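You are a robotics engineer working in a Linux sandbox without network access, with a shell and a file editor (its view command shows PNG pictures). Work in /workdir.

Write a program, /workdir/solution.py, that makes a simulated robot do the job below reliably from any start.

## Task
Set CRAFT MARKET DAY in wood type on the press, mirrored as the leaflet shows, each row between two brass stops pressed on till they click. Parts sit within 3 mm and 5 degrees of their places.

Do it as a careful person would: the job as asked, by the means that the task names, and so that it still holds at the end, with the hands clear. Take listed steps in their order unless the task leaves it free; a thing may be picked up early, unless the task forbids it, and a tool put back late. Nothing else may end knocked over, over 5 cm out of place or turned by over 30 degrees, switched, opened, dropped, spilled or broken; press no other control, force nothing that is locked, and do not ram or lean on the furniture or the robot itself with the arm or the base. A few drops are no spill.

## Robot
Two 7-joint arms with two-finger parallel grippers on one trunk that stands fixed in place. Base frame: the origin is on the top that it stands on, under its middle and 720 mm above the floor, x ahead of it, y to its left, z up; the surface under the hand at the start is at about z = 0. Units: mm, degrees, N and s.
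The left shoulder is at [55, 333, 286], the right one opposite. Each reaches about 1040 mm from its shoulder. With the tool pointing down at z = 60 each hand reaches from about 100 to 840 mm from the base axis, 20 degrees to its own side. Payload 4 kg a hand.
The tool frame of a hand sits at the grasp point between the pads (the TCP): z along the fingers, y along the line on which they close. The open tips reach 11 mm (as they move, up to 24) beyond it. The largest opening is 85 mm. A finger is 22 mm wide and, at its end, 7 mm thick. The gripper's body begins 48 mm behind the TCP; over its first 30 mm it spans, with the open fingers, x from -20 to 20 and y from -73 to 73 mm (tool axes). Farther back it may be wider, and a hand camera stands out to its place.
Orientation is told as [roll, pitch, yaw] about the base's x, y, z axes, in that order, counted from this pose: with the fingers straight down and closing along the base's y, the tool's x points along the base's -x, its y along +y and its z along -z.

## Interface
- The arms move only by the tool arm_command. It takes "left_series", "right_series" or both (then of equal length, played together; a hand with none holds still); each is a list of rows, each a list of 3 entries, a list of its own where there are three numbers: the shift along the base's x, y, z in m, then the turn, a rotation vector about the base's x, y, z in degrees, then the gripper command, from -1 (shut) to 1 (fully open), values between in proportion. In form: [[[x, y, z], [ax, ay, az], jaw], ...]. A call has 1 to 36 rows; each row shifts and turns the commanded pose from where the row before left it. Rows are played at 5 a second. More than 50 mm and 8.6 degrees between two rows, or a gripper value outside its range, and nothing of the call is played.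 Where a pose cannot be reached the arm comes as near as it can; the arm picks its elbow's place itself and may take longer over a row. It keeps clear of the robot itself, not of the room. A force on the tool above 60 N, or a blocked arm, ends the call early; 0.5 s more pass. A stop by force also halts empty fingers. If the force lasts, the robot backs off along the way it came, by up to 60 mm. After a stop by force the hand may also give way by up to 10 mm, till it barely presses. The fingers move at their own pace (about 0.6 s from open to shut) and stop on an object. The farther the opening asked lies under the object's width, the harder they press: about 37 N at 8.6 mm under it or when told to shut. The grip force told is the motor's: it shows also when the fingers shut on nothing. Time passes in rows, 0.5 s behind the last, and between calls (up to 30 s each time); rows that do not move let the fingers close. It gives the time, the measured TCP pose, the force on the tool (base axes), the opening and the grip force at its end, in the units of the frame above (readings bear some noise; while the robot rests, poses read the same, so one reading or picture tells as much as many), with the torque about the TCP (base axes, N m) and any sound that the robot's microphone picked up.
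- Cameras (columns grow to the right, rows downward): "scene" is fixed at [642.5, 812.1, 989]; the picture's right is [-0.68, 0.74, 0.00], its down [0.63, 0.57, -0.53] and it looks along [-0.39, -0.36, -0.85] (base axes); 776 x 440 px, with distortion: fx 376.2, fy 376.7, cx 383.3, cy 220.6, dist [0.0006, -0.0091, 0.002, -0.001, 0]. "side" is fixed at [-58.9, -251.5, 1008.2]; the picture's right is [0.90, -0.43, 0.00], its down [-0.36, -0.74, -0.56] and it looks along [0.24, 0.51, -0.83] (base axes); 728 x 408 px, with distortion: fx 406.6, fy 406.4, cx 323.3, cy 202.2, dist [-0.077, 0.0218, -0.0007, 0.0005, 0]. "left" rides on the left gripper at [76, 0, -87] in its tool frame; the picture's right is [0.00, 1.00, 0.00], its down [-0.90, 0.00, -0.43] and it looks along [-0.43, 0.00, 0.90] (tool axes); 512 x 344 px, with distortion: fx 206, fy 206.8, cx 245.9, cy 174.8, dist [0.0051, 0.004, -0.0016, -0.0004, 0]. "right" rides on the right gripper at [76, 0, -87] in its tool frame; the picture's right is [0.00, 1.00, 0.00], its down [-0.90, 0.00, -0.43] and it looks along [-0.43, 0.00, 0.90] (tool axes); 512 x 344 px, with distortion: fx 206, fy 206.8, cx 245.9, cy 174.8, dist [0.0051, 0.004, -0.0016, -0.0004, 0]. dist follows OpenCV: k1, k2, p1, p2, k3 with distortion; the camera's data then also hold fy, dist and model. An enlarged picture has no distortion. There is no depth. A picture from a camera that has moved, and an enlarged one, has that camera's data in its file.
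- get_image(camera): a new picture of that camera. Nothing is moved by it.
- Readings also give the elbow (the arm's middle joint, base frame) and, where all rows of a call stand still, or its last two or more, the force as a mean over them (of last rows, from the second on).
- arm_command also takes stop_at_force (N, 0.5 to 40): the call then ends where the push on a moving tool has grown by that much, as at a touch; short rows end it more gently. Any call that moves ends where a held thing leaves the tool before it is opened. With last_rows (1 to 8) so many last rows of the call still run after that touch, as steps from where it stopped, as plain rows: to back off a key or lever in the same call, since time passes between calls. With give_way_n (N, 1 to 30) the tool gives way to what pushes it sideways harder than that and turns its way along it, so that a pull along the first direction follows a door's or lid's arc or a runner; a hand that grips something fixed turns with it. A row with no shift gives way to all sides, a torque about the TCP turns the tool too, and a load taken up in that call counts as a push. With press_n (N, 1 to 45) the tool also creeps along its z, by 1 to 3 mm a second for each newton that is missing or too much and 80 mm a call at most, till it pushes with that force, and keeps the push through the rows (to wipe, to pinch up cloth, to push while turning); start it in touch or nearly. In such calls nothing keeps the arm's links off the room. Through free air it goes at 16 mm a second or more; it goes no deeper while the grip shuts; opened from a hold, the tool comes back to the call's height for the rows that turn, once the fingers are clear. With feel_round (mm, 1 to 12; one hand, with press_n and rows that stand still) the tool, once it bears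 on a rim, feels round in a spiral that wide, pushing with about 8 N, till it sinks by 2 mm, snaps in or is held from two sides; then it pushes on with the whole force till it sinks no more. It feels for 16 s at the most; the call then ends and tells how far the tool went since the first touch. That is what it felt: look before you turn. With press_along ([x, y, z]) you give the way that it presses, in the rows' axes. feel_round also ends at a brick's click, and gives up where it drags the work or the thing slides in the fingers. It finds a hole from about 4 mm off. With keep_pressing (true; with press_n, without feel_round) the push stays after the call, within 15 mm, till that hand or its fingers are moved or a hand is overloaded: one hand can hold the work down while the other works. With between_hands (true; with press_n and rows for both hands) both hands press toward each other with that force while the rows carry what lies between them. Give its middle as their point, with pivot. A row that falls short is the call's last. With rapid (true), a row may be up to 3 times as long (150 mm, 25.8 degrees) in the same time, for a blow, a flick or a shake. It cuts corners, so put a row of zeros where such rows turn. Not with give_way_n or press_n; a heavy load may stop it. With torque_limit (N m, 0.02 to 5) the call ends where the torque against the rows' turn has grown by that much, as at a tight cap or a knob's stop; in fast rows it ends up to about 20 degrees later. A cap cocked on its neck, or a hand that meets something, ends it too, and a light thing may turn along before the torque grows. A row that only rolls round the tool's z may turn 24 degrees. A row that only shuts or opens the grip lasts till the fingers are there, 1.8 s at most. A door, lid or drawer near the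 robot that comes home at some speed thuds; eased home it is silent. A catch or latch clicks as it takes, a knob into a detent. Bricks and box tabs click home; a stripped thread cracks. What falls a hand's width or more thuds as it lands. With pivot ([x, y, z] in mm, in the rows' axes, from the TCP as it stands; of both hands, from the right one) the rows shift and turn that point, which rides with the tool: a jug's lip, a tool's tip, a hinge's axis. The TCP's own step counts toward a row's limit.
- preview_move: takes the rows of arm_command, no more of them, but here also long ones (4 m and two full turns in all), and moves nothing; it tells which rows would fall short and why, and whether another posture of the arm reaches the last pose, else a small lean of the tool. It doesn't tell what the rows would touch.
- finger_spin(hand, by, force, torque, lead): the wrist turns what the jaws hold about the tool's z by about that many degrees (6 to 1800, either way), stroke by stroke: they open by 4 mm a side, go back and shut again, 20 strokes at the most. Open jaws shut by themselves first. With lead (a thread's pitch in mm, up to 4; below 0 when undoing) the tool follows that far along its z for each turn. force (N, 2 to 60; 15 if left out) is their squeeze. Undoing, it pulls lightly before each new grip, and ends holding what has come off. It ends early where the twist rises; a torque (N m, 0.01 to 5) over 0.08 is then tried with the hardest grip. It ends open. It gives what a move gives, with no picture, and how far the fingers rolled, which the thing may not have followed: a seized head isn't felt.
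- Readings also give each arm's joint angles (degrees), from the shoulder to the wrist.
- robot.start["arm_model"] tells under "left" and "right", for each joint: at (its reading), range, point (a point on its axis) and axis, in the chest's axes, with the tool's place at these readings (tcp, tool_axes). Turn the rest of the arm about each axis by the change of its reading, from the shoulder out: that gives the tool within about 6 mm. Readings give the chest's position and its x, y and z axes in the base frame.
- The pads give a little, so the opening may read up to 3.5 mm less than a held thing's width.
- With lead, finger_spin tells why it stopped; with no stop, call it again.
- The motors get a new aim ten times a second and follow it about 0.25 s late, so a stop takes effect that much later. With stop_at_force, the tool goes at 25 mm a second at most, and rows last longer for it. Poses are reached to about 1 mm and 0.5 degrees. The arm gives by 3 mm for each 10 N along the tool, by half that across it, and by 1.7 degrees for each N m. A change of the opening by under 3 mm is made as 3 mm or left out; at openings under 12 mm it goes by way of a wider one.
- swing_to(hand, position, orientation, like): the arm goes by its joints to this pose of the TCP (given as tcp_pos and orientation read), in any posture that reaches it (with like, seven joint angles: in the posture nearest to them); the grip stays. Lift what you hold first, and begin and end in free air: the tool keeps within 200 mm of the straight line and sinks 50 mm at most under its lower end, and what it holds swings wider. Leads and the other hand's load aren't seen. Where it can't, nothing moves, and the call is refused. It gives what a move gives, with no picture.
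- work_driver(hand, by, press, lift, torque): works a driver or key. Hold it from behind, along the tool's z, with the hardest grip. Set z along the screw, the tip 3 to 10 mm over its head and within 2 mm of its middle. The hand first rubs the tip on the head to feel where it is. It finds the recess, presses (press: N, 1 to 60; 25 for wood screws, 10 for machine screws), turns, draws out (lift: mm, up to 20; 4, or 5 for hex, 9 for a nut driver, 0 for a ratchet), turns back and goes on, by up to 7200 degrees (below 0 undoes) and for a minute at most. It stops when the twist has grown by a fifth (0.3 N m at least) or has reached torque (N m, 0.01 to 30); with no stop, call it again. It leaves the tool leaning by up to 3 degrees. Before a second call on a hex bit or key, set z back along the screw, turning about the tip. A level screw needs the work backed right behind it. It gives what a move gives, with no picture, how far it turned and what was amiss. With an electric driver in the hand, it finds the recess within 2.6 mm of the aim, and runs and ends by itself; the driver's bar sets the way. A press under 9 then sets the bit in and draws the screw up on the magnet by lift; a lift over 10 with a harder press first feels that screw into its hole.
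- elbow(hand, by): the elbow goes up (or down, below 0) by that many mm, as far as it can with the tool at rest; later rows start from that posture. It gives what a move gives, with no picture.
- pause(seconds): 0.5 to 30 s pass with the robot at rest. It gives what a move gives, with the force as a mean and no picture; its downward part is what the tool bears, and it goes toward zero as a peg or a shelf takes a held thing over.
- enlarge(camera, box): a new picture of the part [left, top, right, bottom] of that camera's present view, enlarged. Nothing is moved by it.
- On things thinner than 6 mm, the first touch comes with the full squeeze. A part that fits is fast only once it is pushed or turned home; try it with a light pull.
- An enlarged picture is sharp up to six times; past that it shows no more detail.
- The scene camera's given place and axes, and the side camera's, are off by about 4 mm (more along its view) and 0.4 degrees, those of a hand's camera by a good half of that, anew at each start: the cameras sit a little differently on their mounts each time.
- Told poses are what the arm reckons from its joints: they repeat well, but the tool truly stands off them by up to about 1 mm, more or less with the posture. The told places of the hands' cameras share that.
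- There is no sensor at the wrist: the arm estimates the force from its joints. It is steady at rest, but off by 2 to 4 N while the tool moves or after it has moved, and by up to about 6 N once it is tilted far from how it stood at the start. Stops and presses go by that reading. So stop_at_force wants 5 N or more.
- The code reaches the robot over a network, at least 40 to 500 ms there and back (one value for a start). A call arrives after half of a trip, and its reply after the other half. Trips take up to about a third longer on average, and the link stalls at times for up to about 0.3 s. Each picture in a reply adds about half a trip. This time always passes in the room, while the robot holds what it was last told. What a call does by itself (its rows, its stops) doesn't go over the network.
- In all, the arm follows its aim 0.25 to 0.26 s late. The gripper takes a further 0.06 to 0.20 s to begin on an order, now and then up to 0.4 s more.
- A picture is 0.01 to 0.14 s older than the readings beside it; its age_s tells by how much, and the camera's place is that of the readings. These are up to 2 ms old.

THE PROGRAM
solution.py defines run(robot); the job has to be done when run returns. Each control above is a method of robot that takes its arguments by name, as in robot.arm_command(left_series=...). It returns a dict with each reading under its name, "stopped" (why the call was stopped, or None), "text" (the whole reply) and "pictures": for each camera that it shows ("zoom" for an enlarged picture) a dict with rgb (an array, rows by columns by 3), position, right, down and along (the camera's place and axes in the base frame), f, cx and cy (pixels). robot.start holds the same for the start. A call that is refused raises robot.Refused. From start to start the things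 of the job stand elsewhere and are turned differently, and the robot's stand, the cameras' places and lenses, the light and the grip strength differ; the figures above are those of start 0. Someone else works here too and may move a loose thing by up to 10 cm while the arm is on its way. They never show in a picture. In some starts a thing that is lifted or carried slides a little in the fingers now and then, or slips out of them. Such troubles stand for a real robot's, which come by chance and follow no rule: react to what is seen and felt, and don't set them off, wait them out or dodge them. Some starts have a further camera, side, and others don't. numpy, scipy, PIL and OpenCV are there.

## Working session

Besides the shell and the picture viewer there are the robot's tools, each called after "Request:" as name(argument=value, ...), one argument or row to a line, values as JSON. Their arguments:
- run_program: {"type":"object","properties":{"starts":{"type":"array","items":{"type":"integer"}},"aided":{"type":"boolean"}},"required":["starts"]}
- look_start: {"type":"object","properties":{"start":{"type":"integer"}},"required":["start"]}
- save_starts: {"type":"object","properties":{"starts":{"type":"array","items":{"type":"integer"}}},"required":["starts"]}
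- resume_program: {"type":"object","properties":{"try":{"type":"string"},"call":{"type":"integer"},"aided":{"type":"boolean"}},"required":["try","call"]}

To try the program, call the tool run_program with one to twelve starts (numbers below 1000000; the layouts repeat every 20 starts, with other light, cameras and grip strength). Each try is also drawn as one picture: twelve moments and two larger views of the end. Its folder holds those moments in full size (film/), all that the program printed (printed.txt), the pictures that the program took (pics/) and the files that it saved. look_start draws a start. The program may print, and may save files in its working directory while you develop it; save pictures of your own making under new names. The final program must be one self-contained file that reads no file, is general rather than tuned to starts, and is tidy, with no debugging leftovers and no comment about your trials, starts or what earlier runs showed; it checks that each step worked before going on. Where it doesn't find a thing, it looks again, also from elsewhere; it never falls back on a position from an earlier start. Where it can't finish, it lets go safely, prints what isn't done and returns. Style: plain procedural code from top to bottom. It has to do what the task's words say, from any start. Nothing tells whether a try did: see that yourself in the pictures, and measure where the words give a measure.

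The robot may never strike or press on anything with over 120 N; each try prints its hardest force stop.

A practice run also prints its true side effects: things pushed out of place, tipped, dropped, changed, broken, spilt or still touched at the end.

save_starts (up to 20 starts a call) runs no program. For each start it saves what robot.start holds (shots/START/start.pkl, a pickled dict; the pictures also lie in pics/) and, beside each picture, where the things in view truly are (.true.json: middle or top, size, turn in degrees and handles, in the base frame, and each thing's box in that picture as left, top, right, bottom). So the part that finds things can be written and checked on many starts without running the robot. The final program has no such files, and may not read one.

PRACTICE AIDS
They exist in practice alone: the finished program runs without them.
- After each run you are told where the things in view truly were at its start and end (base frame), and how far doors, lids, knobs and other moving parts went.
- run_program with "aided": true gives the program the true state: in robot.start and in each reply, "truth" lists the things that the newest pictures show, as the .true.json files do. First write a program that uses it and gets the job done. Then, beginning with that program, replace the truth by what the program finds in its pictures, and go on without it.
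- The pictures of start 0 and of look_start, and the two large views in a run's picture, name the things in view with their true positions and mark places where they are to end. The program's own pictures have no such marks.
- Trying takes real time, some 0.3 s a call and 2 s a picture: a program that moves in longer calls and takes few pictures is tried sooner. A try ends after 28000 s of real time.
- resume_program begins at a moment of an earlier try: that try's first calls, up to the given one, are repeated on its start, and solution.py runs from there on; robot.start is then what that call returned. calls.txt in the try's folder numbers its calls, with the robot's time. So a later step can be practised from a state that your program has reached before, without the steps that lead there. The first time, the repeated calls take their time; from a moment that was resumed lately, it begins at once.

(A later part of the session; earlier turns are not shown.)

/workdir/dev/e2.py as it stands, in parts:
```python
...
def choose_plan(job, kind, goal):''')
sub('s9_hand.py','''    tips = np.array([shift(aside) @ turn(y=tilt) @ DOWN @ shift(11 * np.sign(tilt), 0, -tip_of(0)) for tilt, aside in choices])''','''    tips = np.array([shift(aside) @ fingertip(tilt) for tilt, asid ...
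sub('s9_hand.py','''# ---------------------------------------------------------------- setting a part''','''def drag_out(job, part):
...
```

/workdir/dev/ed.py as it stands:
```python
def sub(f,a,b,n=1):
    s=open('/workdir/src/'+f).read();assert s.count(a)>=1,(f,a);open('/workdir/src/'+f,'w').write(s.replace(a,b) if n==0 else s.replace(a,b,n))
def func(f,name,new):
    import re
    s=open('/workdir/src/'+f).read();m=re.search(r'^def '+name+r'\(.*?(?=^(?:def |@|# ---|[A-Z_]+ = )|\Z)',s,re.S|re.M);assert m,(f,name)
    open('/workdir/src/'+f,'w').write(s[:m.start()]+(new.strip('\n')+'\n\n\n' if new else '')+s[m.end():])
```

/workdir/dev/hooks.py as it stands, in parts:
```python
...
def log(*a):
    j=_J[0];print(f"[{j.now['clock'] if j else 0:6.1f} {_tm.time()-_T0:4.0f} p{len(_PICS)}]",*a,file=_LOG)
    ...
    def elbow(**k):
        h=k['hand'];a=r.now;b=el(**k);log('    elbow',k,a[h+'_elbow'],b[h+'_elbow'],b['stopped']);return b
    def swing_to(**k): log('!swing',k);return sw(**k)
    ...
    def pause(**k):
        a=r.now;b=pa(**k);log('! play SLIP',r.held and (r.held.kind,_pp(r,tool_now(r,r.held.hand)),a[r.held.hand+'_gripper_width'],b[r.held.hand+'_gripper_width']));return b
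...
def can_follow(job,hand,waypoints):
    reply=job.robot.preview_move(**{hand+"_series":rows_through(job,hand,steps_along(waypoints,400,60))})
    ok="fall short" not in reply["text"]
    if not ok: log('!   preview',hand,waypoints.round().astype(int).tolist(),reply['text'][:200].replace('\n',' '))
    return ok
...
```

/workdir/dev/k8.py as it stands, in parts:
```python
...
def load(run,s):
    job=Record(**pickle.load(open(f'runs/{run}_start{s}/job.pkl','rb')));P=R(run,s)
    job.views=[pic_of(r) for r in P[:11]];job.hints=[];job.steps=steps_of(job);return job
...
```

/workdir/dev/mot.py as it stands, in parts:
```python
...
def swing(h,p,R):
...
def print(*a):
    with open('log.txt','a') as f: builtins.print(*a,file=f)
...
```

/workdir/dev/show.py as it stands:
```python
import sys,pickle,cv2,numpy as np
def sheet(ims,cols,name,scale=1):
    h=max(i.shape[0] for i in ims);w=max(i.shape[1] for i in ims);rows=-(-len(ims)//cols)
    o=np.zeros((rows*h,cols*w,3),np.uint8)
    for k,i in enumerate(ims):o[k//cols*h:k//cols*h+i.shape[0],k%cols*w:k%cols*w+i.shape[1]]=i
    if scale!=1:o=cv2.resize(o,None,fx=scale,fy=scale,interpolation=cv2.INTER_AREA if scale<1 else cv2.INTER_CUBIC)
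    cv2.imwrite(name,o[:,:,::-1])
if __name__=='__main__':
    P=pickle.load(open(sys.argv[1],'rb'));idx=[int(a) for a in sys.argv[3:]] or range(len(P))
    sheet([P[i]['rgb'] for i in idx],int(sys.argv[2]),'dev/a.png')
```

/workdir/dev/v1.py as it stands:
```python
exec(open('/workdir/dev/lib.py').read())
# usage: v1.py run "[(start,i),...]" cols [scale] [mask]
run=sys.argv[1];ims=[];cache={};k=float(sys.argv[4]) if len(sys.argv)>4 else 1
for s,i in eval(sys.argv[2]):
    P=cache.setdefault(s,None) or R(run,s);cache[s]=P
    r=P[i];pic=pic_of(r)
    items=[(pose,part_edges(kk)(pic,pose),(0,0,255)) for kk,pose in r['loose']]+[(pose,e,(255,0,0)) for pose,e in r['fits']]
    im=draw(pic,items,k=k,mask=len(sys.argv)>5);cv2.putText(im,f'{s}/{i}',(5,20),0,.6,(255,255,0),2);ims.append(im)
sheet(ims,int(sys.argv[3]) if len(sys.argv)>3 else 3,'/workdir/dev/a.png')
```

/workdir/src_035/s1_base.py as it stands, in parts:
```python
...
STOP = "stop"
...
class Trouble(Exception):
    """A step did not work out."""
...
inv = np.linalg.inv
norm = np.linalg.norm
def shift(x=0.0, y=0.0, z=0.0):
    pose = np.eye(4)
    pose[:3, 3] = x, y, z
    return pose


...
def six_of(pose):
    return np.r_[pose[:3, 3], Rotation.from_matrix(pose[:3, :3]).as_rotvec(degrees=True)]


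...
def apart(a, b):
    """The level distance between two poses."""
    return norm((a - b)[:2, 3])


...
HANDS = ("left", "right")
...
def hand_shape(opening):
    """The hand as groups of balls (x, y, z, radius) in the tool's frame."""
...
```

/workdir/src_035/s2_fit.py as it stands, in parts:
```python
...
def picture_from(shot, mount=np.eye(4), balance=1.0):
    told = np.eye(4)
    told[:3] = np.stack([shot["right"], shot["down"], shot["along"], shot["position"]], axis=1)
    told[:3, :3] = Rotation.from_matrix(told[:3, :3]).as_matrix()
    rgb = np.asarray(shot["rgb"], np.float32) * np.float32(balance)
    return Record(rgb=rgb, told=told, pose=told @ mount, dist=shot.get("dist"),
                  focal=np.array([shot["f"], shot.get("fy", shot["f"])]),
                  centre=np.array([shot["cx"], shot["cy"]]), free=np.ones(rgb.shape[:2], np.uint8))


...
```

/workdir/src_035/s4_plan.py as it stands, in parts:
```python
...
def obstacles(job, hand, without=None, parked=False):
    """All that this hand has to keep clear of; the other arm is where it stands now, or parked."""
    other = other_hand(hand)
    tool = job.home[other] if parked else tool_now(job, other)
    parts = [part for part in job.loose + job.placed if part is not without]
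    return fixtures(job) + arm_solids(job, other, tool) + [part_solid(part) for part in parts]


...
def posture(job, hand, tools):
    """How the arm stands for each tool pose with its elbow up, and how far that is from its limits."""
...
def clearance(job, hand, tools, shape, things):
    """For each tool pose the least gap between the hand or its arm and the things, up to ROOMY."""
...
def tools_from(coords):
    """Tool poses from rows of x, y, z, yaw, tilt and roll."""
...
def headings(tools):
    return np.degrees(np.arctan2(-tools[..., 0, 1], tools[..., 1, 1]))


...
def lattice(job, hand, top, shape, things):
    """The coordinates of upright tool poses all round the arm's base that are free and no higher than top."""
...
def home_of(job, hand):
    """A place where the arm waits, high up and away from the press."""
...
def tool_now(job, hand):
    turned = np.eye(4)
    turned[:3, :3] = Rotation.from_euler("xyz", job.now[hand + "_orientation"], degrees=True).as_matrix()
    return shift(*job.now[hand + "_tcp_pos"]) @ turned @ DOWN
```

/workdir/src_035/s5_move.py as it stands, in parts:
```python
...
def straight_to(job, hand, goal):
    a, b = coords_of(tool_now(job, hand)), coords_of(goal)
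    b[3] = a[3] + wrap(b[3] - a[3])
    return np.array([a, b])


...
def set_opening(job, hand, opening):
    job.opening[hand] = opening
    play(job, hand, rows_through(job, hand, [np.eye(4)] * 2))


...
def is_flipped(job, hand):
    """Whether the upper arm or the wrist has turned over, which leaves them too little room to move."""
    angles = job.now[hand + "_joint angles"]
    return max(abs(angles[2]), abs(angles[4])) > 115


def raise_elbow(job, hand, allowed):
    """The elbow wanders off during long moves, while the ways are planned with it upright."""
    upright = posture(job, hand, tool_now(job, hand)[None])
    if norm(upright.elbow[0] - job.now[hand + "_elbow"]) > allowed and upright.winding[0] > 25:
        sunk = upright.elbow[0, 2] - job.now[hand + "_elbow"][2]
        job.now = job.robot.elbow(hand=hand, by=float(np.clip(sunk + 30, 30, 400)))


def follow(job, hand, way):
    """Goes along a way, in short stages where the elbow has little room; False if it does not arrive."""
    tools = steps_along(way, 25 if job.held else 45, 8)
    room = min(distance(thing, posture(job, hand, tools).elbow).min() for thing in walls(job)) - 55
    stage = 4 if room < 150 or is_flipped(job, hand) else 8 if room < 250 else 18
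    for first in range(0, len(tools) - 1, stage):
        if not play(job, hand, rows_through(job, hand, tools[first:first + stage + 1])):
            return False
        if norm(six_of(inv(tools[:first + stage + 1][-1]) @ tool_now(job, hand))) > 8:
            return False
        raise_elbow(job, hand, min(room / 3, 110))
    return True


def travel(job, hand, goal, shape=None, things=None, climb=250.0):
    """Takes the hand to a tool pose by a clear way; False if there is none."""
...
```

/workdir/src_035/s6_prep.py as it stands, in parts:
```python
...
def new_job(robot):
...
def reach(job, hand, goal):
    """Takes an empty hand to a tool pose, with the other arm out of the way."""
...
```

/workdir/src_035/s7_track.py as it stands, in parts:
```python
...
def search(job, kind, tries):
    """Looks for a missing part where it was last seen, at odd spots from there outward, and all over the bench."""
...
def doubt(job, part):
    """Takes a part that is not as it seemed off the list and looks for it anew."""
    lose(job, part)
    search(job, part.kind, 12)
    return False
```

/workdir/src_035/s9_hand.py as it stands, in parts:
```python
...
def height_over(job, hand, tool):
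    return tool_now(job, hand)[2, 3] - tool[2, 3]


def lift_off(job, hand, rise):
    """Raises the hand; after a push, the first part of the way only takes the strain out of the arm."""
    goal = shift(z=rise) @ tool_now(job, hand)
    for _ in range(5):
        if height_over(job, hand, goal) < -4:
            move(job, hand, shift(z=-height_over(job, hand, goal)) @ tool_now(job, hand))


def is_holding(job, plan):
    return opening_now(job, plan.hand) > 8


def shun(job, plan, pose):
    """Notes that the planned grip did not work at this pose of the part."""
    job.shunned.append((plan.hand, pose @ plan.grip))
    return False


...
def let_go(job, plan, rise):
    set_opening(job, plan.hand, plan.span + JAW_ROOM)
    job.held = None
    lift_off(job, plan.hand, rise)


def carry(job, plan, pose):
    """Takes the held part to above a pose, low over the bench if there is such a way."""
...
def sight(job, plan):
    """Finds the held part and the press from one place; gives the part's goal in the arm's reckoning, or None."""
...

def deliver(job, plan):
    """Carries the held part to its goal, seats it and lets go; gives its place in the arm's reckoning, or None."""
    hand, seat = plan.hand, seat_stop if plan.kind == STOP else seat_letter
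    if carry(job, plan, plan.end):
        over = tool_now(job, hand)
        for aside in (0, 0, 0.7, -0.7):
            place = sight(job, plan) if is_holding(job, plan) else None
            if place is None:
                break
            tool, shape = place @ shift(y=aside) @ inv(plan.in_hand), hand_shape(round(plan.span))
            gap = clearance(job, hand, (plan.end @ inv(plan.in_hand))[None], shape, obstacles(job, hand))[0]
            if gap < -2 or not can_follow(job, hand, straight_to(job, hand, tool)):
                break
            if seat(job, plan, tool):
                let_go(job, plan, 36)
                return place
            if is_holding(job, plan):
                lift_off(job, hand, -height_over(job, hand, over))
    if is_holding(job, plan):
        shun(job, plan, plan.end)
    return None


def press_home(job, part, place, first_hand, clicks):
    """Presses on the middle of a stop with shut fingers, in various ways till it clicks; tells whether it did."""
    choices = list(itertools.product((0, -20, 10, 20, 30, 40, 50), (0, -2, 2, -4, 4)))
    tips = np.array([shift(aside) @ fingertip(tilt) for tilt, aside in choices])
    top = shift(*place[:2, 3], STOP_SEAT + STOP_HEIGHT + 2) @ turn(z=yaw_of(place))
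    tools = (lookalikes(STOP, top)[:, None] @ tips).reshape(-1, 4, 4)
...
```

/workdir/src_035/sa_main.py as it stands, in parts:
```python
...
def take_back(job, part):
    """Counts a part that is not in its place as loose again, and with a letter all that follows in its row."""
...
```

```bash
cd /workdir && awk '/\[ 901.0/,/\[ 987/' runs/035_start91/log.txt | grep -v "elbow" | head -32 | cut -c1-190; echo; grep -n -B3 -A3 "left stop of DAY" runs/035_start91/log.txt | head -8 | cut -c1-160;  grep -v preview runs/035_start87/log.txt | cut -c1-170 | head -40 | tail -22
```

```text
[ 901.0  833 p109]    travel left [-81. -72.  92. 180.  40.   0.] True [-72.  36. -13. 127. -15.  54. 162.] 0
[ 901.0  834 p111]     held [-0.84  0.05  0.82 -0.07  0.07 -0.  ] 0.83
[ 901.0  834 p111]     fit [ 0.4   0.29 -0.88  0.15 -0.33  0.  ] 0.83
[ 901.0  834 p111]     fit [-0.08 -0.06  0.27 -0.02  0.01  0.21] 0.87
[ 901.0  834 p111]   sight [-1.46 -0.79  0.   -0.14  0.49  0.28] in hand [ 1.83 -0.05  0.59 -0.14  0.23 -0.11]
[ 903.9  837 p111]     play left {'stop_at_force': 8} [-2.05  0.59 11.39] [-0.6, -3.3, 1.3] 19.8 []
[ 907.9  840 p111]     play left {'press_n': 9} [-4.95 -0.02  8.49] [-0.9, 6.2, 10.0] 0.0 []
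[ 907.9  840 p111] ! seat_stop False
[ 907.9  840 p111] ! deliver None
[ 907.9  840 p111] ! free_hand False [-86. -71.  64. 180.  40.  -1.]
[ 912.6  844 p111]    travel left [-166. -118.  178. -150.   30.    0.] True [-95.  18. -13. 123. -16.  65. 151.] 
[ 912.6  845 p112]  scan [-86. -71.  20.] True ['stop'] 0 [[508.0, 178.0], [354.0, -246.0], [552.0, 172.0], [540.0, 342.0]]
[ 921.3  850 p112]    travel left [ -6. -25. 178.  30.  30.  -0.] True [  39.   15.   22.  128.   17.   62. -148.] 
[ 921.3  851 p113]  scan [-86. -71.  20.] True ['stop'] 0 [[508.0, 178.0], [354.0, -246.0], [552.0, 172.0], [540.0, 342.0]]
[ 922.7  852 p113]    travel left [ 55.  32. 191.  30.  20.   0.] True [  38.   15.   20.  118.    9.   64. -143.] 
[ 922.7  853 p114]  scan [ 0.  0. 20.] True ['stop'] 0 [[508.0, 178.0], [354.0, -246.0], [552.0, 172.0], [540.0, 342.0]]
[ 929.9  859 p114]    travel left [ 150. -273.  159.  -60.   40.   -0.] True [ 128.   23.   -7.  129.   13.   68. -175.] 
[ 929.9  859 p115]  scan [  90. -170.   20.] True ['stop'] 0 [[-88.0, -52.0], [508.0, 178.0], [354.0, -246.0], [552.0, 172.0], [540.0, 342.0]]
[ 929.9  859 p115] ! examine [-88. -52.]
[ 936.6  863 p115]    travel left [-88. -10. 112.  90.  10.   0.] True [  18.   24.   53.  132.  -20.   44. -131.] 
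[ 936.6  864 p116]  scan [-88. -52.  22.] True ['stop'] 0 [[508.0, 178.0], [354.0, -246.0], [552.0, 172.0], [540.0, 342.0]]
[ 940.9  867 p116]    travel left [-267. -168.  191.  105.   20.    0.] True [ -36.   18.   34.  116.    7.   61. -130.] 
[ 940.9  867 p117]  scan [-250. -230.   20.] True ['stop'] 0 [[508.0, 178.0], [354.0, -246.0], [552.0, 172.0], [540.0, 342.0]]
[ 952.0  873 p117]    travel left [-145.   36.  141. -120.   50.    0.] True [-90.  32. -15. 135. -59.  48. 160.] 
[ 952.0  874 p118]  scan [-75. 158.  25.] True ['stop'] 0 [[508.0, 178.0], [354.0, -246.0], [552.0, 172.0], [540.0, 342.0]]
[ 963.0  880 p118]    travel left [-357.  -58.  191.  105.   20.    0.] True [ -43.   32.   21.   90.    4.   73. -134.] 
[ 963.0  880 p119]  scan [-340. -120.   20.] True ['stop'] 0 [[508.0, 178.0], [354.0, -246.0], [552.0, 172.0], [540.0, 342.0]]
[ 967.0  883 p119]    travel left [ 47. 263. 141.  30.  50.   0.] True [  22.   62.    3.   54.   28.  104. -143.] 
[ 967.0  883 p120]  scan [-75. 192.  25.] True ['stop'] 0 [[80.0, 154.0], [-184.0, 156.0], [-78.0, 158.0], [-118.0, 320.0], [-150.0, 394.0], [508.0, 178.0], [354.0, -246.0], [552.0, 172.0], 
[ 971.1  886 p120]    travel left [175.  58. 141. -45.  50.   0.] True [  60.   35.  -14.  126.   57.   67. -164.] 
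[ 971.1  887 p121]  scan [ 75. 158.  25.] True ['stop'] 0 [[80.0, 154.0], [-184.0, 156.0], [-78.0, 158.0], [-118.0, 320.0], [-150.0, 394.0], [508.0, 178.0], [354.0, -246.0], [552.0, 172.0], 
[ 971.1  887 p121] ! examine [-78. 158.]

452-[ 793.0  748 p99]   in_place stop True [-0. -0.  0.  0.  0.  0.]
453-[ 797.8  752 p99]    travel left [-118.   -0.   72. -165.  -20.    0.] True [ 14.  27.  29. 141.  25.  18.  63.] 
454-[ 800.4  754 p99]     play left {'press_n': 25} [12.28  0.32  9.78] [-2.1, 2.1, 23.4] 0.0 ['heard: snap']
455:[ 802.0  756 p99] STEP the left stop of DAY
456-[ 805.0  758 p99]    travel left [-217. -195.  191. -150.   20.    0.] True [-87.  13.   7. 119. -11.  66. 161.] 
457-[ 805.0  759 p100]  scan [-161. -163.   20.] True ['stop'] 0 [[-162.0, -164.0], [-48.0, -38.0], [-66.0, 38.0], [508.0, 178.0], [354.0, -246.0], [552.0, 172.
458-[ 805.0  759 p100] ! examine [-162. -164.]
--
[  83.5   60 p9]    travel left [-357. -185.  231. -105.   20.    0.] True [-102.   14.    6.  109.  -20.   69.  132.] 
[  83.5   62 p10]  scan [-340. -120.   20.] True ['A', 'A', 'A'] 17 [[-370.0, 62.0], [240.0, -142.0], [516.0, 202.0]]
[  86.8   64 p10]    travel left [-357.    5.  231. -105.   20.    0.] True [-79.  14.  -3. 109. -22.  60. 103.] 
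[  86.8   65 p11]  scan [-340.   70.   20.] True ['A'] 19 [[240.0, -142.0], [516.0, 202.0]]
[  94.5   75 p11]     elbow {'hand': 'left', 'by': 132.2656052180405} [-84.1, 86.0, 597.0] [57.0, 236.1, 696.1] None
[  98.6   76 p11]    travel left [ 90. -24. 178. -15.  30.   0.] True [ 100.   16.   42.  130.   13.   60. -141.] 
[  98.6   76 p12]  scan [ 0.  0. 20.] True ['A'] 19 [[240.0, -142.0], [516.0, 202.0]]
[ 108.4   83 p12]    travel left [-90.  24. 178. 165.  30.   0.] True [-35.  17.   7. 124. -20.  67. 159.] 
[ 108.4   83 p13]  scan [ 0.  0. 20.] True ['A'] 19 [[240.0, -142.0], [516.0, 202.0]]
[ 117.5   89 p13]    travel left [ 32.  56. 191.  60.  20.   0.] True [  76.   46.   94.  118.  -29.   82. -117.] 
[ 117.5   91 p14]  scan [ 0.  0. 20.] True ['A'] 19 [[216.0, -116.0], [240.0, -142.0], [516.0, 202.0]]
[ 124.9   97 p14]     elbow {'hand': 'left', 'by': 382.2147220718} [-354.0, 282.1, 347.1] [-353.0, 279.0, 348.9] None
[ 127.0   98 p14] !  travel left [ 114. -260.  178.  -75.   30.    0.] False [175.  90. 137. 132. -34. 106. -43.] 
[ 127.0  103 p14] !  travel left [ 127. -254.  300.  -71.   25.    0.] False [175.  90. 137. 132. -34. 106. -43.] 
[ 127.0  109 p14] !  travel left [ 127. -254.  380.  -71.   25.    0.] False [175.  90. 137. 132. -34. 106. -43.] 
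[ 127.0  113 p14] !  travel left [ 127. -254.  230.  -71.   25.    0.] False [175.  90. 137. 132. -34. 106. -43.] 
[ 127.0  116 p14] !  travel left [-243.   -2.  200.  -40.    0.    0.] False [175.  90. 137. 132. -34. 106. -43.] 
[ 127.0  120 p14] !  travel left [ 127. -254.  300.  -71.   25.    0.] False [175.  90. 137. 132. -34. 106. -43.] 
[ 127.0  124 p14] !  travel left [ 127. -254.  380.  -71.   25.    0.] False [175.  90. 137. 132. -34. 106. -43.] 
[ 127.0  127 p14] !  travel left [ 127. -254.  230.  -71.   25.    0.] False [175.  90. 137. 132. -34. 106. -43.] 
[ 127.0  130 p14] !  travel left [-243.   -2.  200.  -40.    0.    0.] False [175.  90. 137. 132. -34. 106. -43.] 
[ 127.0  130 p14] END
```

```bash
cd /workdir && python3 dev/v1.py 035 "[(91,99),(91,100),(91,102),(91,104),(91,106),(91,108),(91,109),(91,110),(91,111)]" 3
```

```text
(no output)
```

View /workdir/dev/a.png

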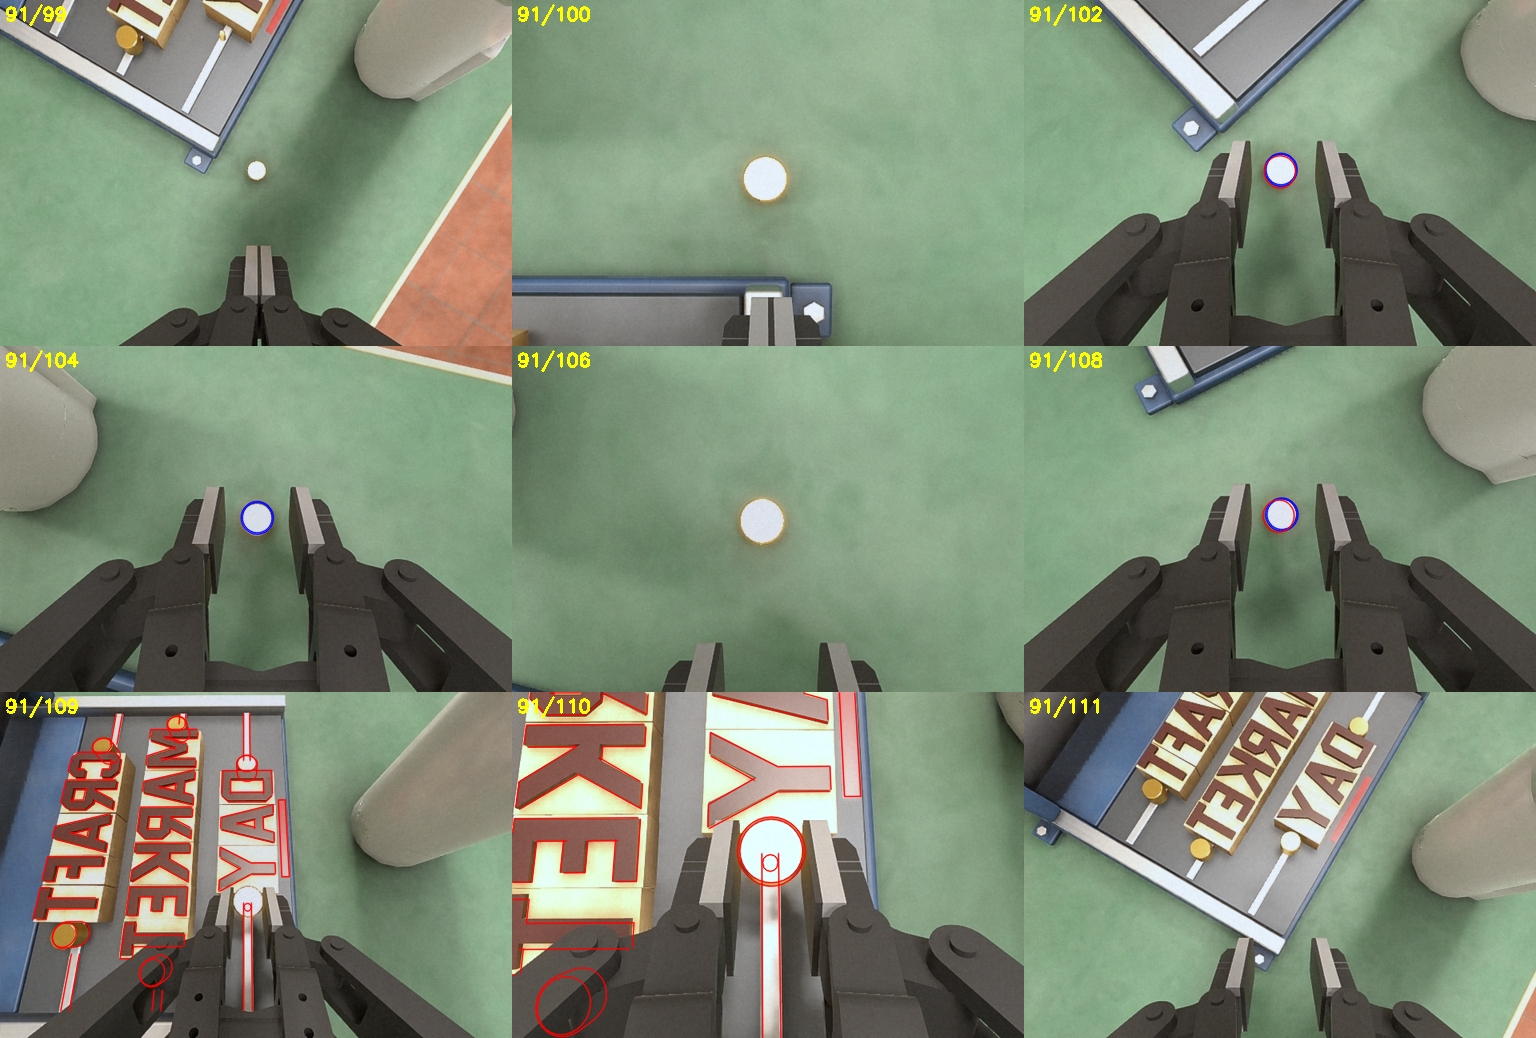

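```bash
cd /workdir && cat > dev/n7.py <<'E'
exec(open('/workdir/dev/lib.py').read())
import re
for d in sorted(glob.glob('runs/03[45]_*')):
    P=pickle.load(open(d+'/pics.pkl','rb'));w={h:[] for h in HANDS}
    for r in P:
        rgb=cv2.blur(np.float32(r['shot']['rgb']),(3,3));w[r['hand']].append(np.percentile(rgb[...,:2].min(2),99.95))
    j=[]
    for l in open(d+'/log.txt'):
        m=re.search(r'travel (\w+) \[.*?\] (True|False) \[(.*?)\]',l)
        if m: j.append([float(v) for v in m[3].split()])
    j=np.array(j)
    print(d[5:],[np.percentile(w[h],(2,25,75,100)).round().astype(int).tolist() for h in HANDS if w[h]],'j3>60:',(abs(j[:,2])>60).sum(),'>85:',(abs(j[:,2])>85).sum(),'j5>85',(abs(j[:,4])>85).sum(),'of',len(j),'swing',open(d+'/log.txt').read().count('!swing'),'fail',open(d+'/log.txt').read().count('!  travel'))
E
python3 dev/n7.py; tail -4 runs/035_start87/calls.txt; grep -n "arm_command\|elbow" runs/035_start87/calls.txt | tail -8; cat dev/t_resume.py dev/t_r1.py
```

```text
034_start80 [[235, 255, 255, 255], [237, 255, 255, 255]] j3>60: 0 >85: 0 j5>85 0 of 91 swing 0 fail 0
034_start81 [[255, 255, 255, 255], [215, 226, 237, 251]] j3>60: 7 >85: 3 j5>85 0 of 142 swing 1 fail 2
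034_start82 [[255, 255, 255, 255], [224, 255, 255, 255]] j3>60: 0 >85: 0 j5>85 0 of 215 swing 0 fail 0
034_start85 [[240, 251, 255, 255], [228, 239, 251, 255]] j3>60: 3 >85: 1 j5>85 0 of 94 swing 0 fail 1
034_start86 [[204, 234, 252, 255], [246, 255, 255, 255]] j3>60: 5 >85: 0 j5>85 0 of 238 swing 0 fail 0
034_start93 [[247, 255, 255, 255], [250, 255, 255, 255]] j3>60: 0 >85: 0 j5>85 0 of 91 swing 0 fail 0
034_start96 [[255, 255, 255, 255], [245, 255, 255, 255]] j3>60: 3 >85: 0 j5>85 0 of 185 swing 0 fail 2
034_start98 [[232, 252, 255, 255], [254, 255, 255, 255]] j3>60: 1 >85: 0 j5>85 0 of 122 swing 0 fail 0
035_start83 [[222, 255, 255, 255], [223, 236, 250, 255]] j3>60: 0 >85: 0 j5>85 0 of 94 swing 0 fail 2
035_start84 [[231, 248, 255, 255], [202, 213, 223, 239]] j3>60: 1 >85: 0 j5>85 0 of 83 swing 0 fail 0
035_start87 [[231, 239, 249, 255], [255, 255, 255, 255]] j3>60: 10 >85: 10 j5>85 0 of 26 swing 0 fail 9
035_start88 [[234, 252, 255, 255], [237, 255, 255, 255]] j3>60: 1 >85: 0 j5>85 0 of 125 swing 0 fail 1
035_start89 [[247, 255, 255, 255], [231, 250, 255, 255]] j3>60: 1 >85: 0 j5>85 0 of 115 swing 0 fail 3
035_start90 [[232, 250, 255, 255], [247, 255, 255, 255]] j3>60: 0 >85: 0 j5>85 0 of 86 swing 0 fail 0
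035_start91 [[222, 237, 252, 255], [240, 254, 255, 255]] j3>60: 7 >85: 2 j5>85 0 of 237 swing 0 fail 0
035_start92 [[230, 249, 255, 255], [254, 255, 255, 255]] j3>60: 0 >85: 0 j5>85 0 of 92 swing 0 fail 0
035_start94 [[213, 240, 255, 255], [219, 239, 253, 255]] j3>60: 0 >85: 0 j5>85 0 of 123 swing 0 fail 3
035_start95 [[254, 255, 255, 255], [225, 239, 254, 255]] j3>60: 2 >85: 0 j5>85 0 of 93 swing 0 fail 0
035_start97 [[220, 232, 245, 255], [232, 247, 255, 255]] j3>60: 1 >85: 1 j5>85 0 of 108 swing 0 fail 0
035_start99 [[220, 245, 255, 255], [234, 251, 255, 255]] j3>60: 0 >85: 0 j5>85 0 of 105 swing 0 fail 1
109 146.2 s preview_move
110 147.3 s preview_move
111 147.8 s preview_move
112 148.2 s preview_move
51:51 98.6 s arm_command
54:54 105.0 s arm_command
55:55 108.4 s arm_command
58:58 113.6 s arm_command
59:59 117.5 s arm_command
62:62 124.9 s arm_command
63:63 125.9 s elbow
64:64 127.0 s arm_command


def _resume(robot,run,start,npics,until,kind,seen):
    now=robot.start
    robot.start=_pk.load(open(f'/workdir/shots/{start}/start.pkl','rb'))
    job=new_job(robot)
    st=_pk.load(open(f'/workdir/runs/{run}_start{start}/job.pkl','rb'));P=_pk.load(open(f'/workdir/runs/{run}_start{start}/pics.pkl','rb'))
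    vars(job).update(st);job.now=robot.pause(seconds=0.5)
    for h in HANDS: job.opening[h]=0 if opening_now(job,h)<5 else opening_now(job,h)
    for r in P[:npics]:
        p=picture_from(r['shot'],r['mount'],r['balance']);p.tool=p.told@inv(CAMERA);job.views.append(cover(p,[apply(p.tool,b) for b in gripper_blocks(r['opening'])]))
    r=P[npics];job.loose=[Record(kind=k,pose=p,range=150.) for k,p in r['loose']]
    job.placed=[Record(**vars(s),pose=s.goal) for s in job.steps[:len(r['placed'])]]
    n=len(job.placed)+until;globals()["open_steps"]=lambda job:[s for s in job.steps[:n] if all(s.name!=p.name for p in job.placed)]
    job.home={h:home_of(job,h) for h in HANDS};job.last_seen[kind]=apply(job.press,seen);job.upset=True
    search(job,kind,20)
    try: set_type(job)
    except Trouble as t: print('Gave up',t)
    for h in HANDS: park(job,h)
_run=lambda robot:_resume(robot,'024',78,20,1,'stop',(146,84,100))
```

Request:
save_starts(
  starts=[87,91],
)

```text
shots/87: start.pkl, pics/000_scene.true.json, pics/000_right.true.json, pics/000_left.true.json, pics/000_side.true.json
shots/91: start.pkl, pics/000_scene.true.json, pics/000_right.true.json, pics/000_left.true.json, pics/000_side.true.json
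```

```bash
cd /workdir && grep -c "fall_along" src/s2_fit.py && diff -rq src src_035; python3 - <<'E'
exec(open('dev/ed.py').read())
sub('s2_fit.py','''    rgb = np.asarray(shot["rgb"], np.float32) * np.float32(balance)
    return Record(rgb=rgb, told=told,''','''    rgb = np.asarray(shot["rgb"], np.float32)
    # Glare is not equally bright in all pictures.
    white = max(np.percentile(cv2.blur(rgb, (3, 3))[..., :2].min(2), 99.95), 200)
    return Record(rgb=rgb * np.float32(balance * 255 / white), told=told,''')
func('s5_move.py','raise_elbow','''def raise_elbow(job, hand, allowed):
    """The elbow wanders off as the hand turns, while the ways are planned with it upright."""
    upright = posture(job, hand, tool_now(job, hand)[None])
    sunk = upright.elbow[0, 2] - job.now[hand + "_elbow"][2]
    # A wrist that is wound to near its limit needs the elbow a little to the side.
    rise = sunk + 30 if upright.winding[0] > 25 else sunk - 25
    if norm(upright.elbow[0] - job.now[hand + "_elbow"]) > allowed and rise > 15:
        job.now = job.robot.elbow(hand=hand, by=float(min(rise, 400)))
''')
sub('s5_move.py','8 if room < 250 else 18','8 if room < 250 else 10')
func('s6_prep.py','park','''def swing(job, hand, tool):
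    """Goes to an upright tool pose by the joints, which unwinds the arm; False if the robot refuses."""
    arm = posture(job, hand, tool[None])
    like = [arm.bearing[0] * job.base_sign[hand], 0, 0, 105, 0, 75, arm.twist[0] * job.twist_sign[hand]]
    try:
        job.now = job.robot.swing_to(hand=hand, position=tool[:3, 3].tolist(), like=[float(angle) for angle in like],
                                     orientation=[0.0, 0.0, float(headings(tool))])
    except job.robot.Refused:
        return False
    return True


def park(job, hand):
    """Takes an empty hand to its waiting place, by the joints if its posture allows no other way."""
    home = job.home[hand]
    arrived = norm(six_of(inv(home) @ tool_now(job, hand))) < 6 or (not is_flipped(job, hand) and travel(job, hand, home))
    if arrived and not is_flipped(job, hand):
        return
    here, tucked = tool_now(job, hand), home.copy()
    tucked[:3, 3] = *(0.65 * home[:2, 3] + 0.35 * job.shoulder[hand][:2]), 200
    for start in [shift(z=max(height - here[2, 3], 0)) @ here for height in (300, 380, 230)] + [tucked]:
        if travel(job, hand, start) and swing(job, hand, home):
            return
    # An arm that is stuck is unwound where it is, to the nearest pose with plenty of room.
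    here, wide = tool_now(job, hand), [group + (0, 0, 0, 40) for group in hand_shape(85)]
    tools = tools_from(lattice(job, hand, 290, wide, obstacles(job, hand)))
    costs = norm(tools[:, :3, 3] - here[:3, 3], axis=1) - tools[:, 2, 3] + abs(posture(job, hand, tools).twist)
    for tool in tools[np.argsort(costs)[:30:3]] if here[2, 3] > 100 else ():
        if swing(job, hand, tool) and (travel(job, hand, home) or swing(job, hand, home)):
            return
    raise Trouble(f"the {hand} hand finds no way to its waiting place")
''')
sub('s9_hand.py','''            if seat(job, plan, tool):
                let_go(job, plan, 36)
                return place
            if is_holding(job, plan):
                lift_off(job, hand, -height_over(job, hand, over))
''','''            # A part that slips out of the fingers just over its place may well have dropped into it.
            if seat(job, plan, tool) or not is_holding(job, plan):
                job.upset |= not is_holding(job, plan)
                let_go(job, plan, 36)
                return place
            lift_off(job, hand, -height_over(job, hand, over))
''')
E
sed -n '/^def set_part/,/^def strays_of/p' src/sa_main.py; grep -h "! seat_\|! deliver" runs/02[2-4]_*/log.txt runs/03[45]*/log.txt | awk '{print $(NF-1),$NF}' | sort | uniq -c
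```

```text
3
def set_part(job, step, plan):
    """Sets the held part and checks that it sits."""
    clicks = job.clicks
    place = deliver(job, plan)
    if place is None:
        job.upset = True
        return
    part = Record(**vars(step), pose=step.goal)
    job.placed.append(part)
    sits = first_astray(job, [part], look(job, plan.hand, centre_of(part), 1.2)) is None
    if sits and (step.kind != STOP or press_home(job, part, place, plan.hand, clicks)):
        job.shunned = []
        # All letters are looked over before the last stops close the rows, and again at the end.
        job.upset |= step is job.steps[-4] or not open_steps(job)
    else:
        shun(job, plan, plan.end)
        take_back(job, part)


def strays_of(job):
    114 deliver None
     23 seat_letter False
    114 seat_stop False
```

```bash
cd /workdir && python3 - <<'E'
exec(open('dev/ed.py').read())
func('s9_hand.py','deliver','''def deliver(job, plan):
    """Carries the held part to its goal, seats it and lets go; gives its place in the arm's reckoning, or None."""
    hand, seat = plan.hand, seat_stop if plan.kind == STOP else seat_letter
    if carry(job, plan, plan.end):
        over = tool_now(job, hand)
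        for aside in (0, 0, 0.7, -0.7):
            place = sight(job, plan) if is_holding(job, plan) else None
            if place is None:
                break
            tool, shape = place @ shift(y=aside) @ inv(plan.in_hand), hand_shape(round(plan.span))
            gap = clearance(job, hand, (plan.end @ inv(plan.in_hand))[None], shape, obstacles(job, hand))[0]
            if gap < -2 or not can_follow(job, hand, straight_to(job, hand, tool)):
                break
            if seat(job, plan, tool):
                let_go(job, plan, 36)
                return place
            if is_holding(job, plan):
                lift_off(job, hand, -height_over(job, hand, over))
    job.upset = True
    set_opening(job, hand, 0)
    if is_holding(job, plan):
        shun(job, plan, plan.end)
    elif plan.kind == STOP and apart(tool_now(job, hand), plan.end @ plan.grip) < 15:
        # A stop that has slipped out of the fingers over its pin may have dropped onto it.
        let_go(job, plan, 36)
        return plan.end
    return None
''')
sub('sa_main.py','''    if place is None:
        job.upset = True
        return
''','''    if place is None:
        return
''')
sub('sa_main.py','''        shun(job, plan, plan.end)
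        take_back(job, part)
''','''        shun(job, plan, plan.end)
        take_back(job, part)
        if job.upset and not sits:
            doubt(job, part)
''')
E
cat > dev/t_r2.py <<'E'


def _resume2(robot):
    robot.start=_pk.load(open('/workdir/shots/87/start.pkl','rb'))
    job=new_job(robot);P=_pk.load(open('/workdir/runs/035_start87/pics.pkl','rb'));r=P[-1]
    job.press,job.leaflet=r['press'],r['leaflet'];job.loose=[Record(kind=k,pose=p,range=150.) for k,p in r['loose']]
    job.now=robot.pause(seconds=0.5);job.home={h:home_of(job,h) for h in HANDS}
    log('now',job.now['left_joint angles'])
    if abs(job.now['left_joint angles'][2])<115:
        print(reach(job,'left',job.press@tools_from([(114,-260,178,-75,30,0)])[0]))
    park(job,'left');print(job.now['left_joint angles'],job.now['left_tcp_pos'])
_run=_resume2
E
./build.sh dev/hooks.py dev/t_r2.py; (timeout 550 python3 dev/n4.py src 2>/dev/null; python3 - <<'E'
import pickle,numpy as np
from numpy.linalg import norm
np.set_printoptions(precision=2,suppress=True)
out=pickle.load(open(f'dev/n4_src.pkl','rb'))
for lo,hi in((0,260),(260,380)):
    v=[m for rg,m in out.values() if lo<rg<=hi];f=[m for m in v if m]
    print(lo,hi,len(v),'found',len(f),'share',np.percentile([m[0] for m in f],(5,25,50)),'lying',sum(m[1]>45 for m in f),'flipped',sum(m[3]>135 for m in f),'off',np.percentile([norm(m[2][:2]) for m in f],(50,90,99)))
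E
)
```

```text
2310 solution.py
0 260 266 found 241 share [0.76 0.85 0.91] lying 0 flipped 15 off [1.15 1.99 2.9 ]
260 380 312 found 257 share [0.82 0.92 0.97] lying 0 flipped 0 off [1.12 2.41 3.12]
```

Request:
resume_program(
  try="035_start87",
  call=64,
)

```text
start 87: the program ran to its end; ended at 161 s after 31 calls; force stops 0; side effects: none; picture: runs/037_start87/film.png
truly, at the start (base frame, mm): wooden letter c middle [277.0, 792.0, 12.0], turned -35.0 degrees; wooden letter r middle [252.0, -179.0, 12.0], turned -93.0 degrees; wooden letter a middle [331.0, 519.0, 12.0], turned -69.0 degrees; wooden letter f middle [234.0, -44.0, 12.0], turned -65.0 degrees; wooden letter t middle [175.0, 673.0, 12.0], turned -116.0 degrees; wooden letter m middle [143.0, -72.0, 12.0], turned -73.0 degrees; wooden letter a middle [328.0, 668.0, 12.0], turned -93.0 degrees; wooden letter r middle [347.0, -115.0, 12.0], turned -102.0 degrees; wooden letter k middle [251.0, 685.0, 12.0], turned -100.0 degrees; wooden letter e middle [383.0, -12.0, 12.0], turned -58.0 degrees; wooden letter t middle [168.0, 585.0, 12.0], turned -73.0 degrees; wooden letter d middle [201.0, 40.0, 12.0], turned -88.0 degrees; wooden letter a middle [98.0, 58.0, 12.0], turned -92.0 degrees; wooden letter y middle [76.0, 601.0, 12.0], turned -97.0 degrees; brass stop middle [78.0, 110.0, 7.0], turned -81.0 degrees; brass stop middle [256.0, 68.0, 7.0], turned -88.0 degrees
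truly, at the end (base frame, mm): wooden letter c middle [277.0, 792.0, 12.0], turned -35.0 degrees; wooden letter r middle [252.0, -179.0, 12.0], turned -93.0 degrees; wooden letter a middle [331.0, 519.0, 12.0], turned -69.0 degrees; wooden letter f middle [234.0, -44.0, 12.0], turned -65.0 degrees; wooden letter t middle [175.0, 673.0, 12.0], turned -116.0 degrees; wooden letter m middle [143.0, -72.0, 12.0], turned -73.0 degrees; wooden letter a middle [328.0, 668.0, 12.0], turned -93.0 degrees; wooden letter r middle [347.0, -115.0, 12.0], turned -102.0 degrees; wooden letter k middle [251.0, 685.0, 12.0], turned -100.0 degrees; wooden letter e middle [383.0, -12.0, 12.0], turned -58.0 degrees; wooden letter t middle [168.0, 585.0, 12.0], turned -73.0 degrees; wooden letter d middle [201.0, 40.0, 12.0], turned -88.0 degrees; wooden letter a middle [98.0, 58.0, 12.0], turned -92.0 degrees; wooden letter y middle [76.0, 601.0, 12.0], turned -97.0 degrees; brass stop middle [78.0, 110.0, 7.0], turned -81.0 degrees; brass stop middle [338.0, 70.0, 7.0], turned -116.0 degrees
[-14.7, 21.1, 51.1, 87.0, -16.6, 79.8, 16.8] [336.7, 658.8, 309.6]
```

Request:
resume_program(
  try="035_start87",
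  call=59,
)

```text
start 87: the program ran to its end; ended at 138 s after 9 calls; force stops 0; side effects: none; picture: runs/038_start87/film.png
truly, at the start (base frame, mm): wooden letter c middle [277.0, 792.0, 12.0], turned -35.0 degrees; wooden letter r middle [252.0, -179.0, 12.0], turned -93.0 degrees; wooden letter a middle [331.0, 519.0, 12.0], turned -69.0 degrees; wooden letter f middle [234.0, -44.0, 12.0], turned -65.0 degrees; wooden letter t middle [175.0, 673.0, 12.0], turned -116.0 degrees; wooden letter m middle [143.0, -72.0, 12.0], turned -73.0 degrees; wooden letter a middle [328.0, 668.0, 12.0], turned -93.0 degrees; wooden letter r middle [347.0, -115.0, 12.0], turned -102.0 degrees; wooden letter k middle [251.0, 685.0, 12.0], turned -100.0 degrees; wooden letter e middle [383.0, -12.0, 12.0], turned -58.0 degrees; wooden letter t middle [168.0, 585.0, 12.0], turned -73.0 degrees; wooden letter d middle [201.0, 40.0, 12.0], turned -88.0 degrees; wooden letter a middle [98.0, 58.0, 12.0], turned -92.0 degrees; wooden letter y middle [76.0, 601.0, 12.0], turned -97.0 degrees; brass stop middle [78.0, 110.0, 7.0], turned -81.0 degrees; brass stop middle [256.0, 68.0, 7.0], turned -88.0 degrees
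truly, at the end (base frame, mm): wooden letter c middle [277.0, 792.0, 12.0], turned -35.0 degrees; wooden letter r middle [252.0, -179.0, 12.0], turned -93.0 degrees; wooden letter a middle [331.0, 519.0, 12.0], turned -69.0 degrees; wooden letter f middle [234.0, -44.0, 12.0], turned -65.0 degrees; wooden letter t middle [175.0, 673.0, 12.0], turned -116.0 degrees; wooden letter m middle [143.0, -72.0, 12.0], turned -73.0 degrees; wooden letter a middle [328.0, 668.0, 12.0], turned -93.0 degrees; wooden letter r middle [347.0, -115.0, 12.0], turned -102.0 degrees; wooden letter k middle [251.0, 685.0, 12.0], turned -100.0 degrees; wooden letter e middle [383.0, -12.0, 12.0], turned -58.0 degrees; wooden letter t middle [168.0, 585.0, 12.0], turned -73.0 degrees; wooden letter d middle [201.0, 40.0, 12.0], turned -88.0 degrees; wooden letter a middle [98.0, 58.0, 12.0], turned -92.0 degrees; wooden letter y middle [76.0, 601.0, 12.0], turned -97.0 degrees; brass stop middle [78.0, 110.0, 7.0], turned -81.0 degrees; brass stop middle [338.0, 70.0, 7.0], turned -116.0 degrees
True
[-12.6, 21.8, 54.4, 87.1, -17.8, 80.1, 17.9] [337.2, 659.2, 310.1]
```

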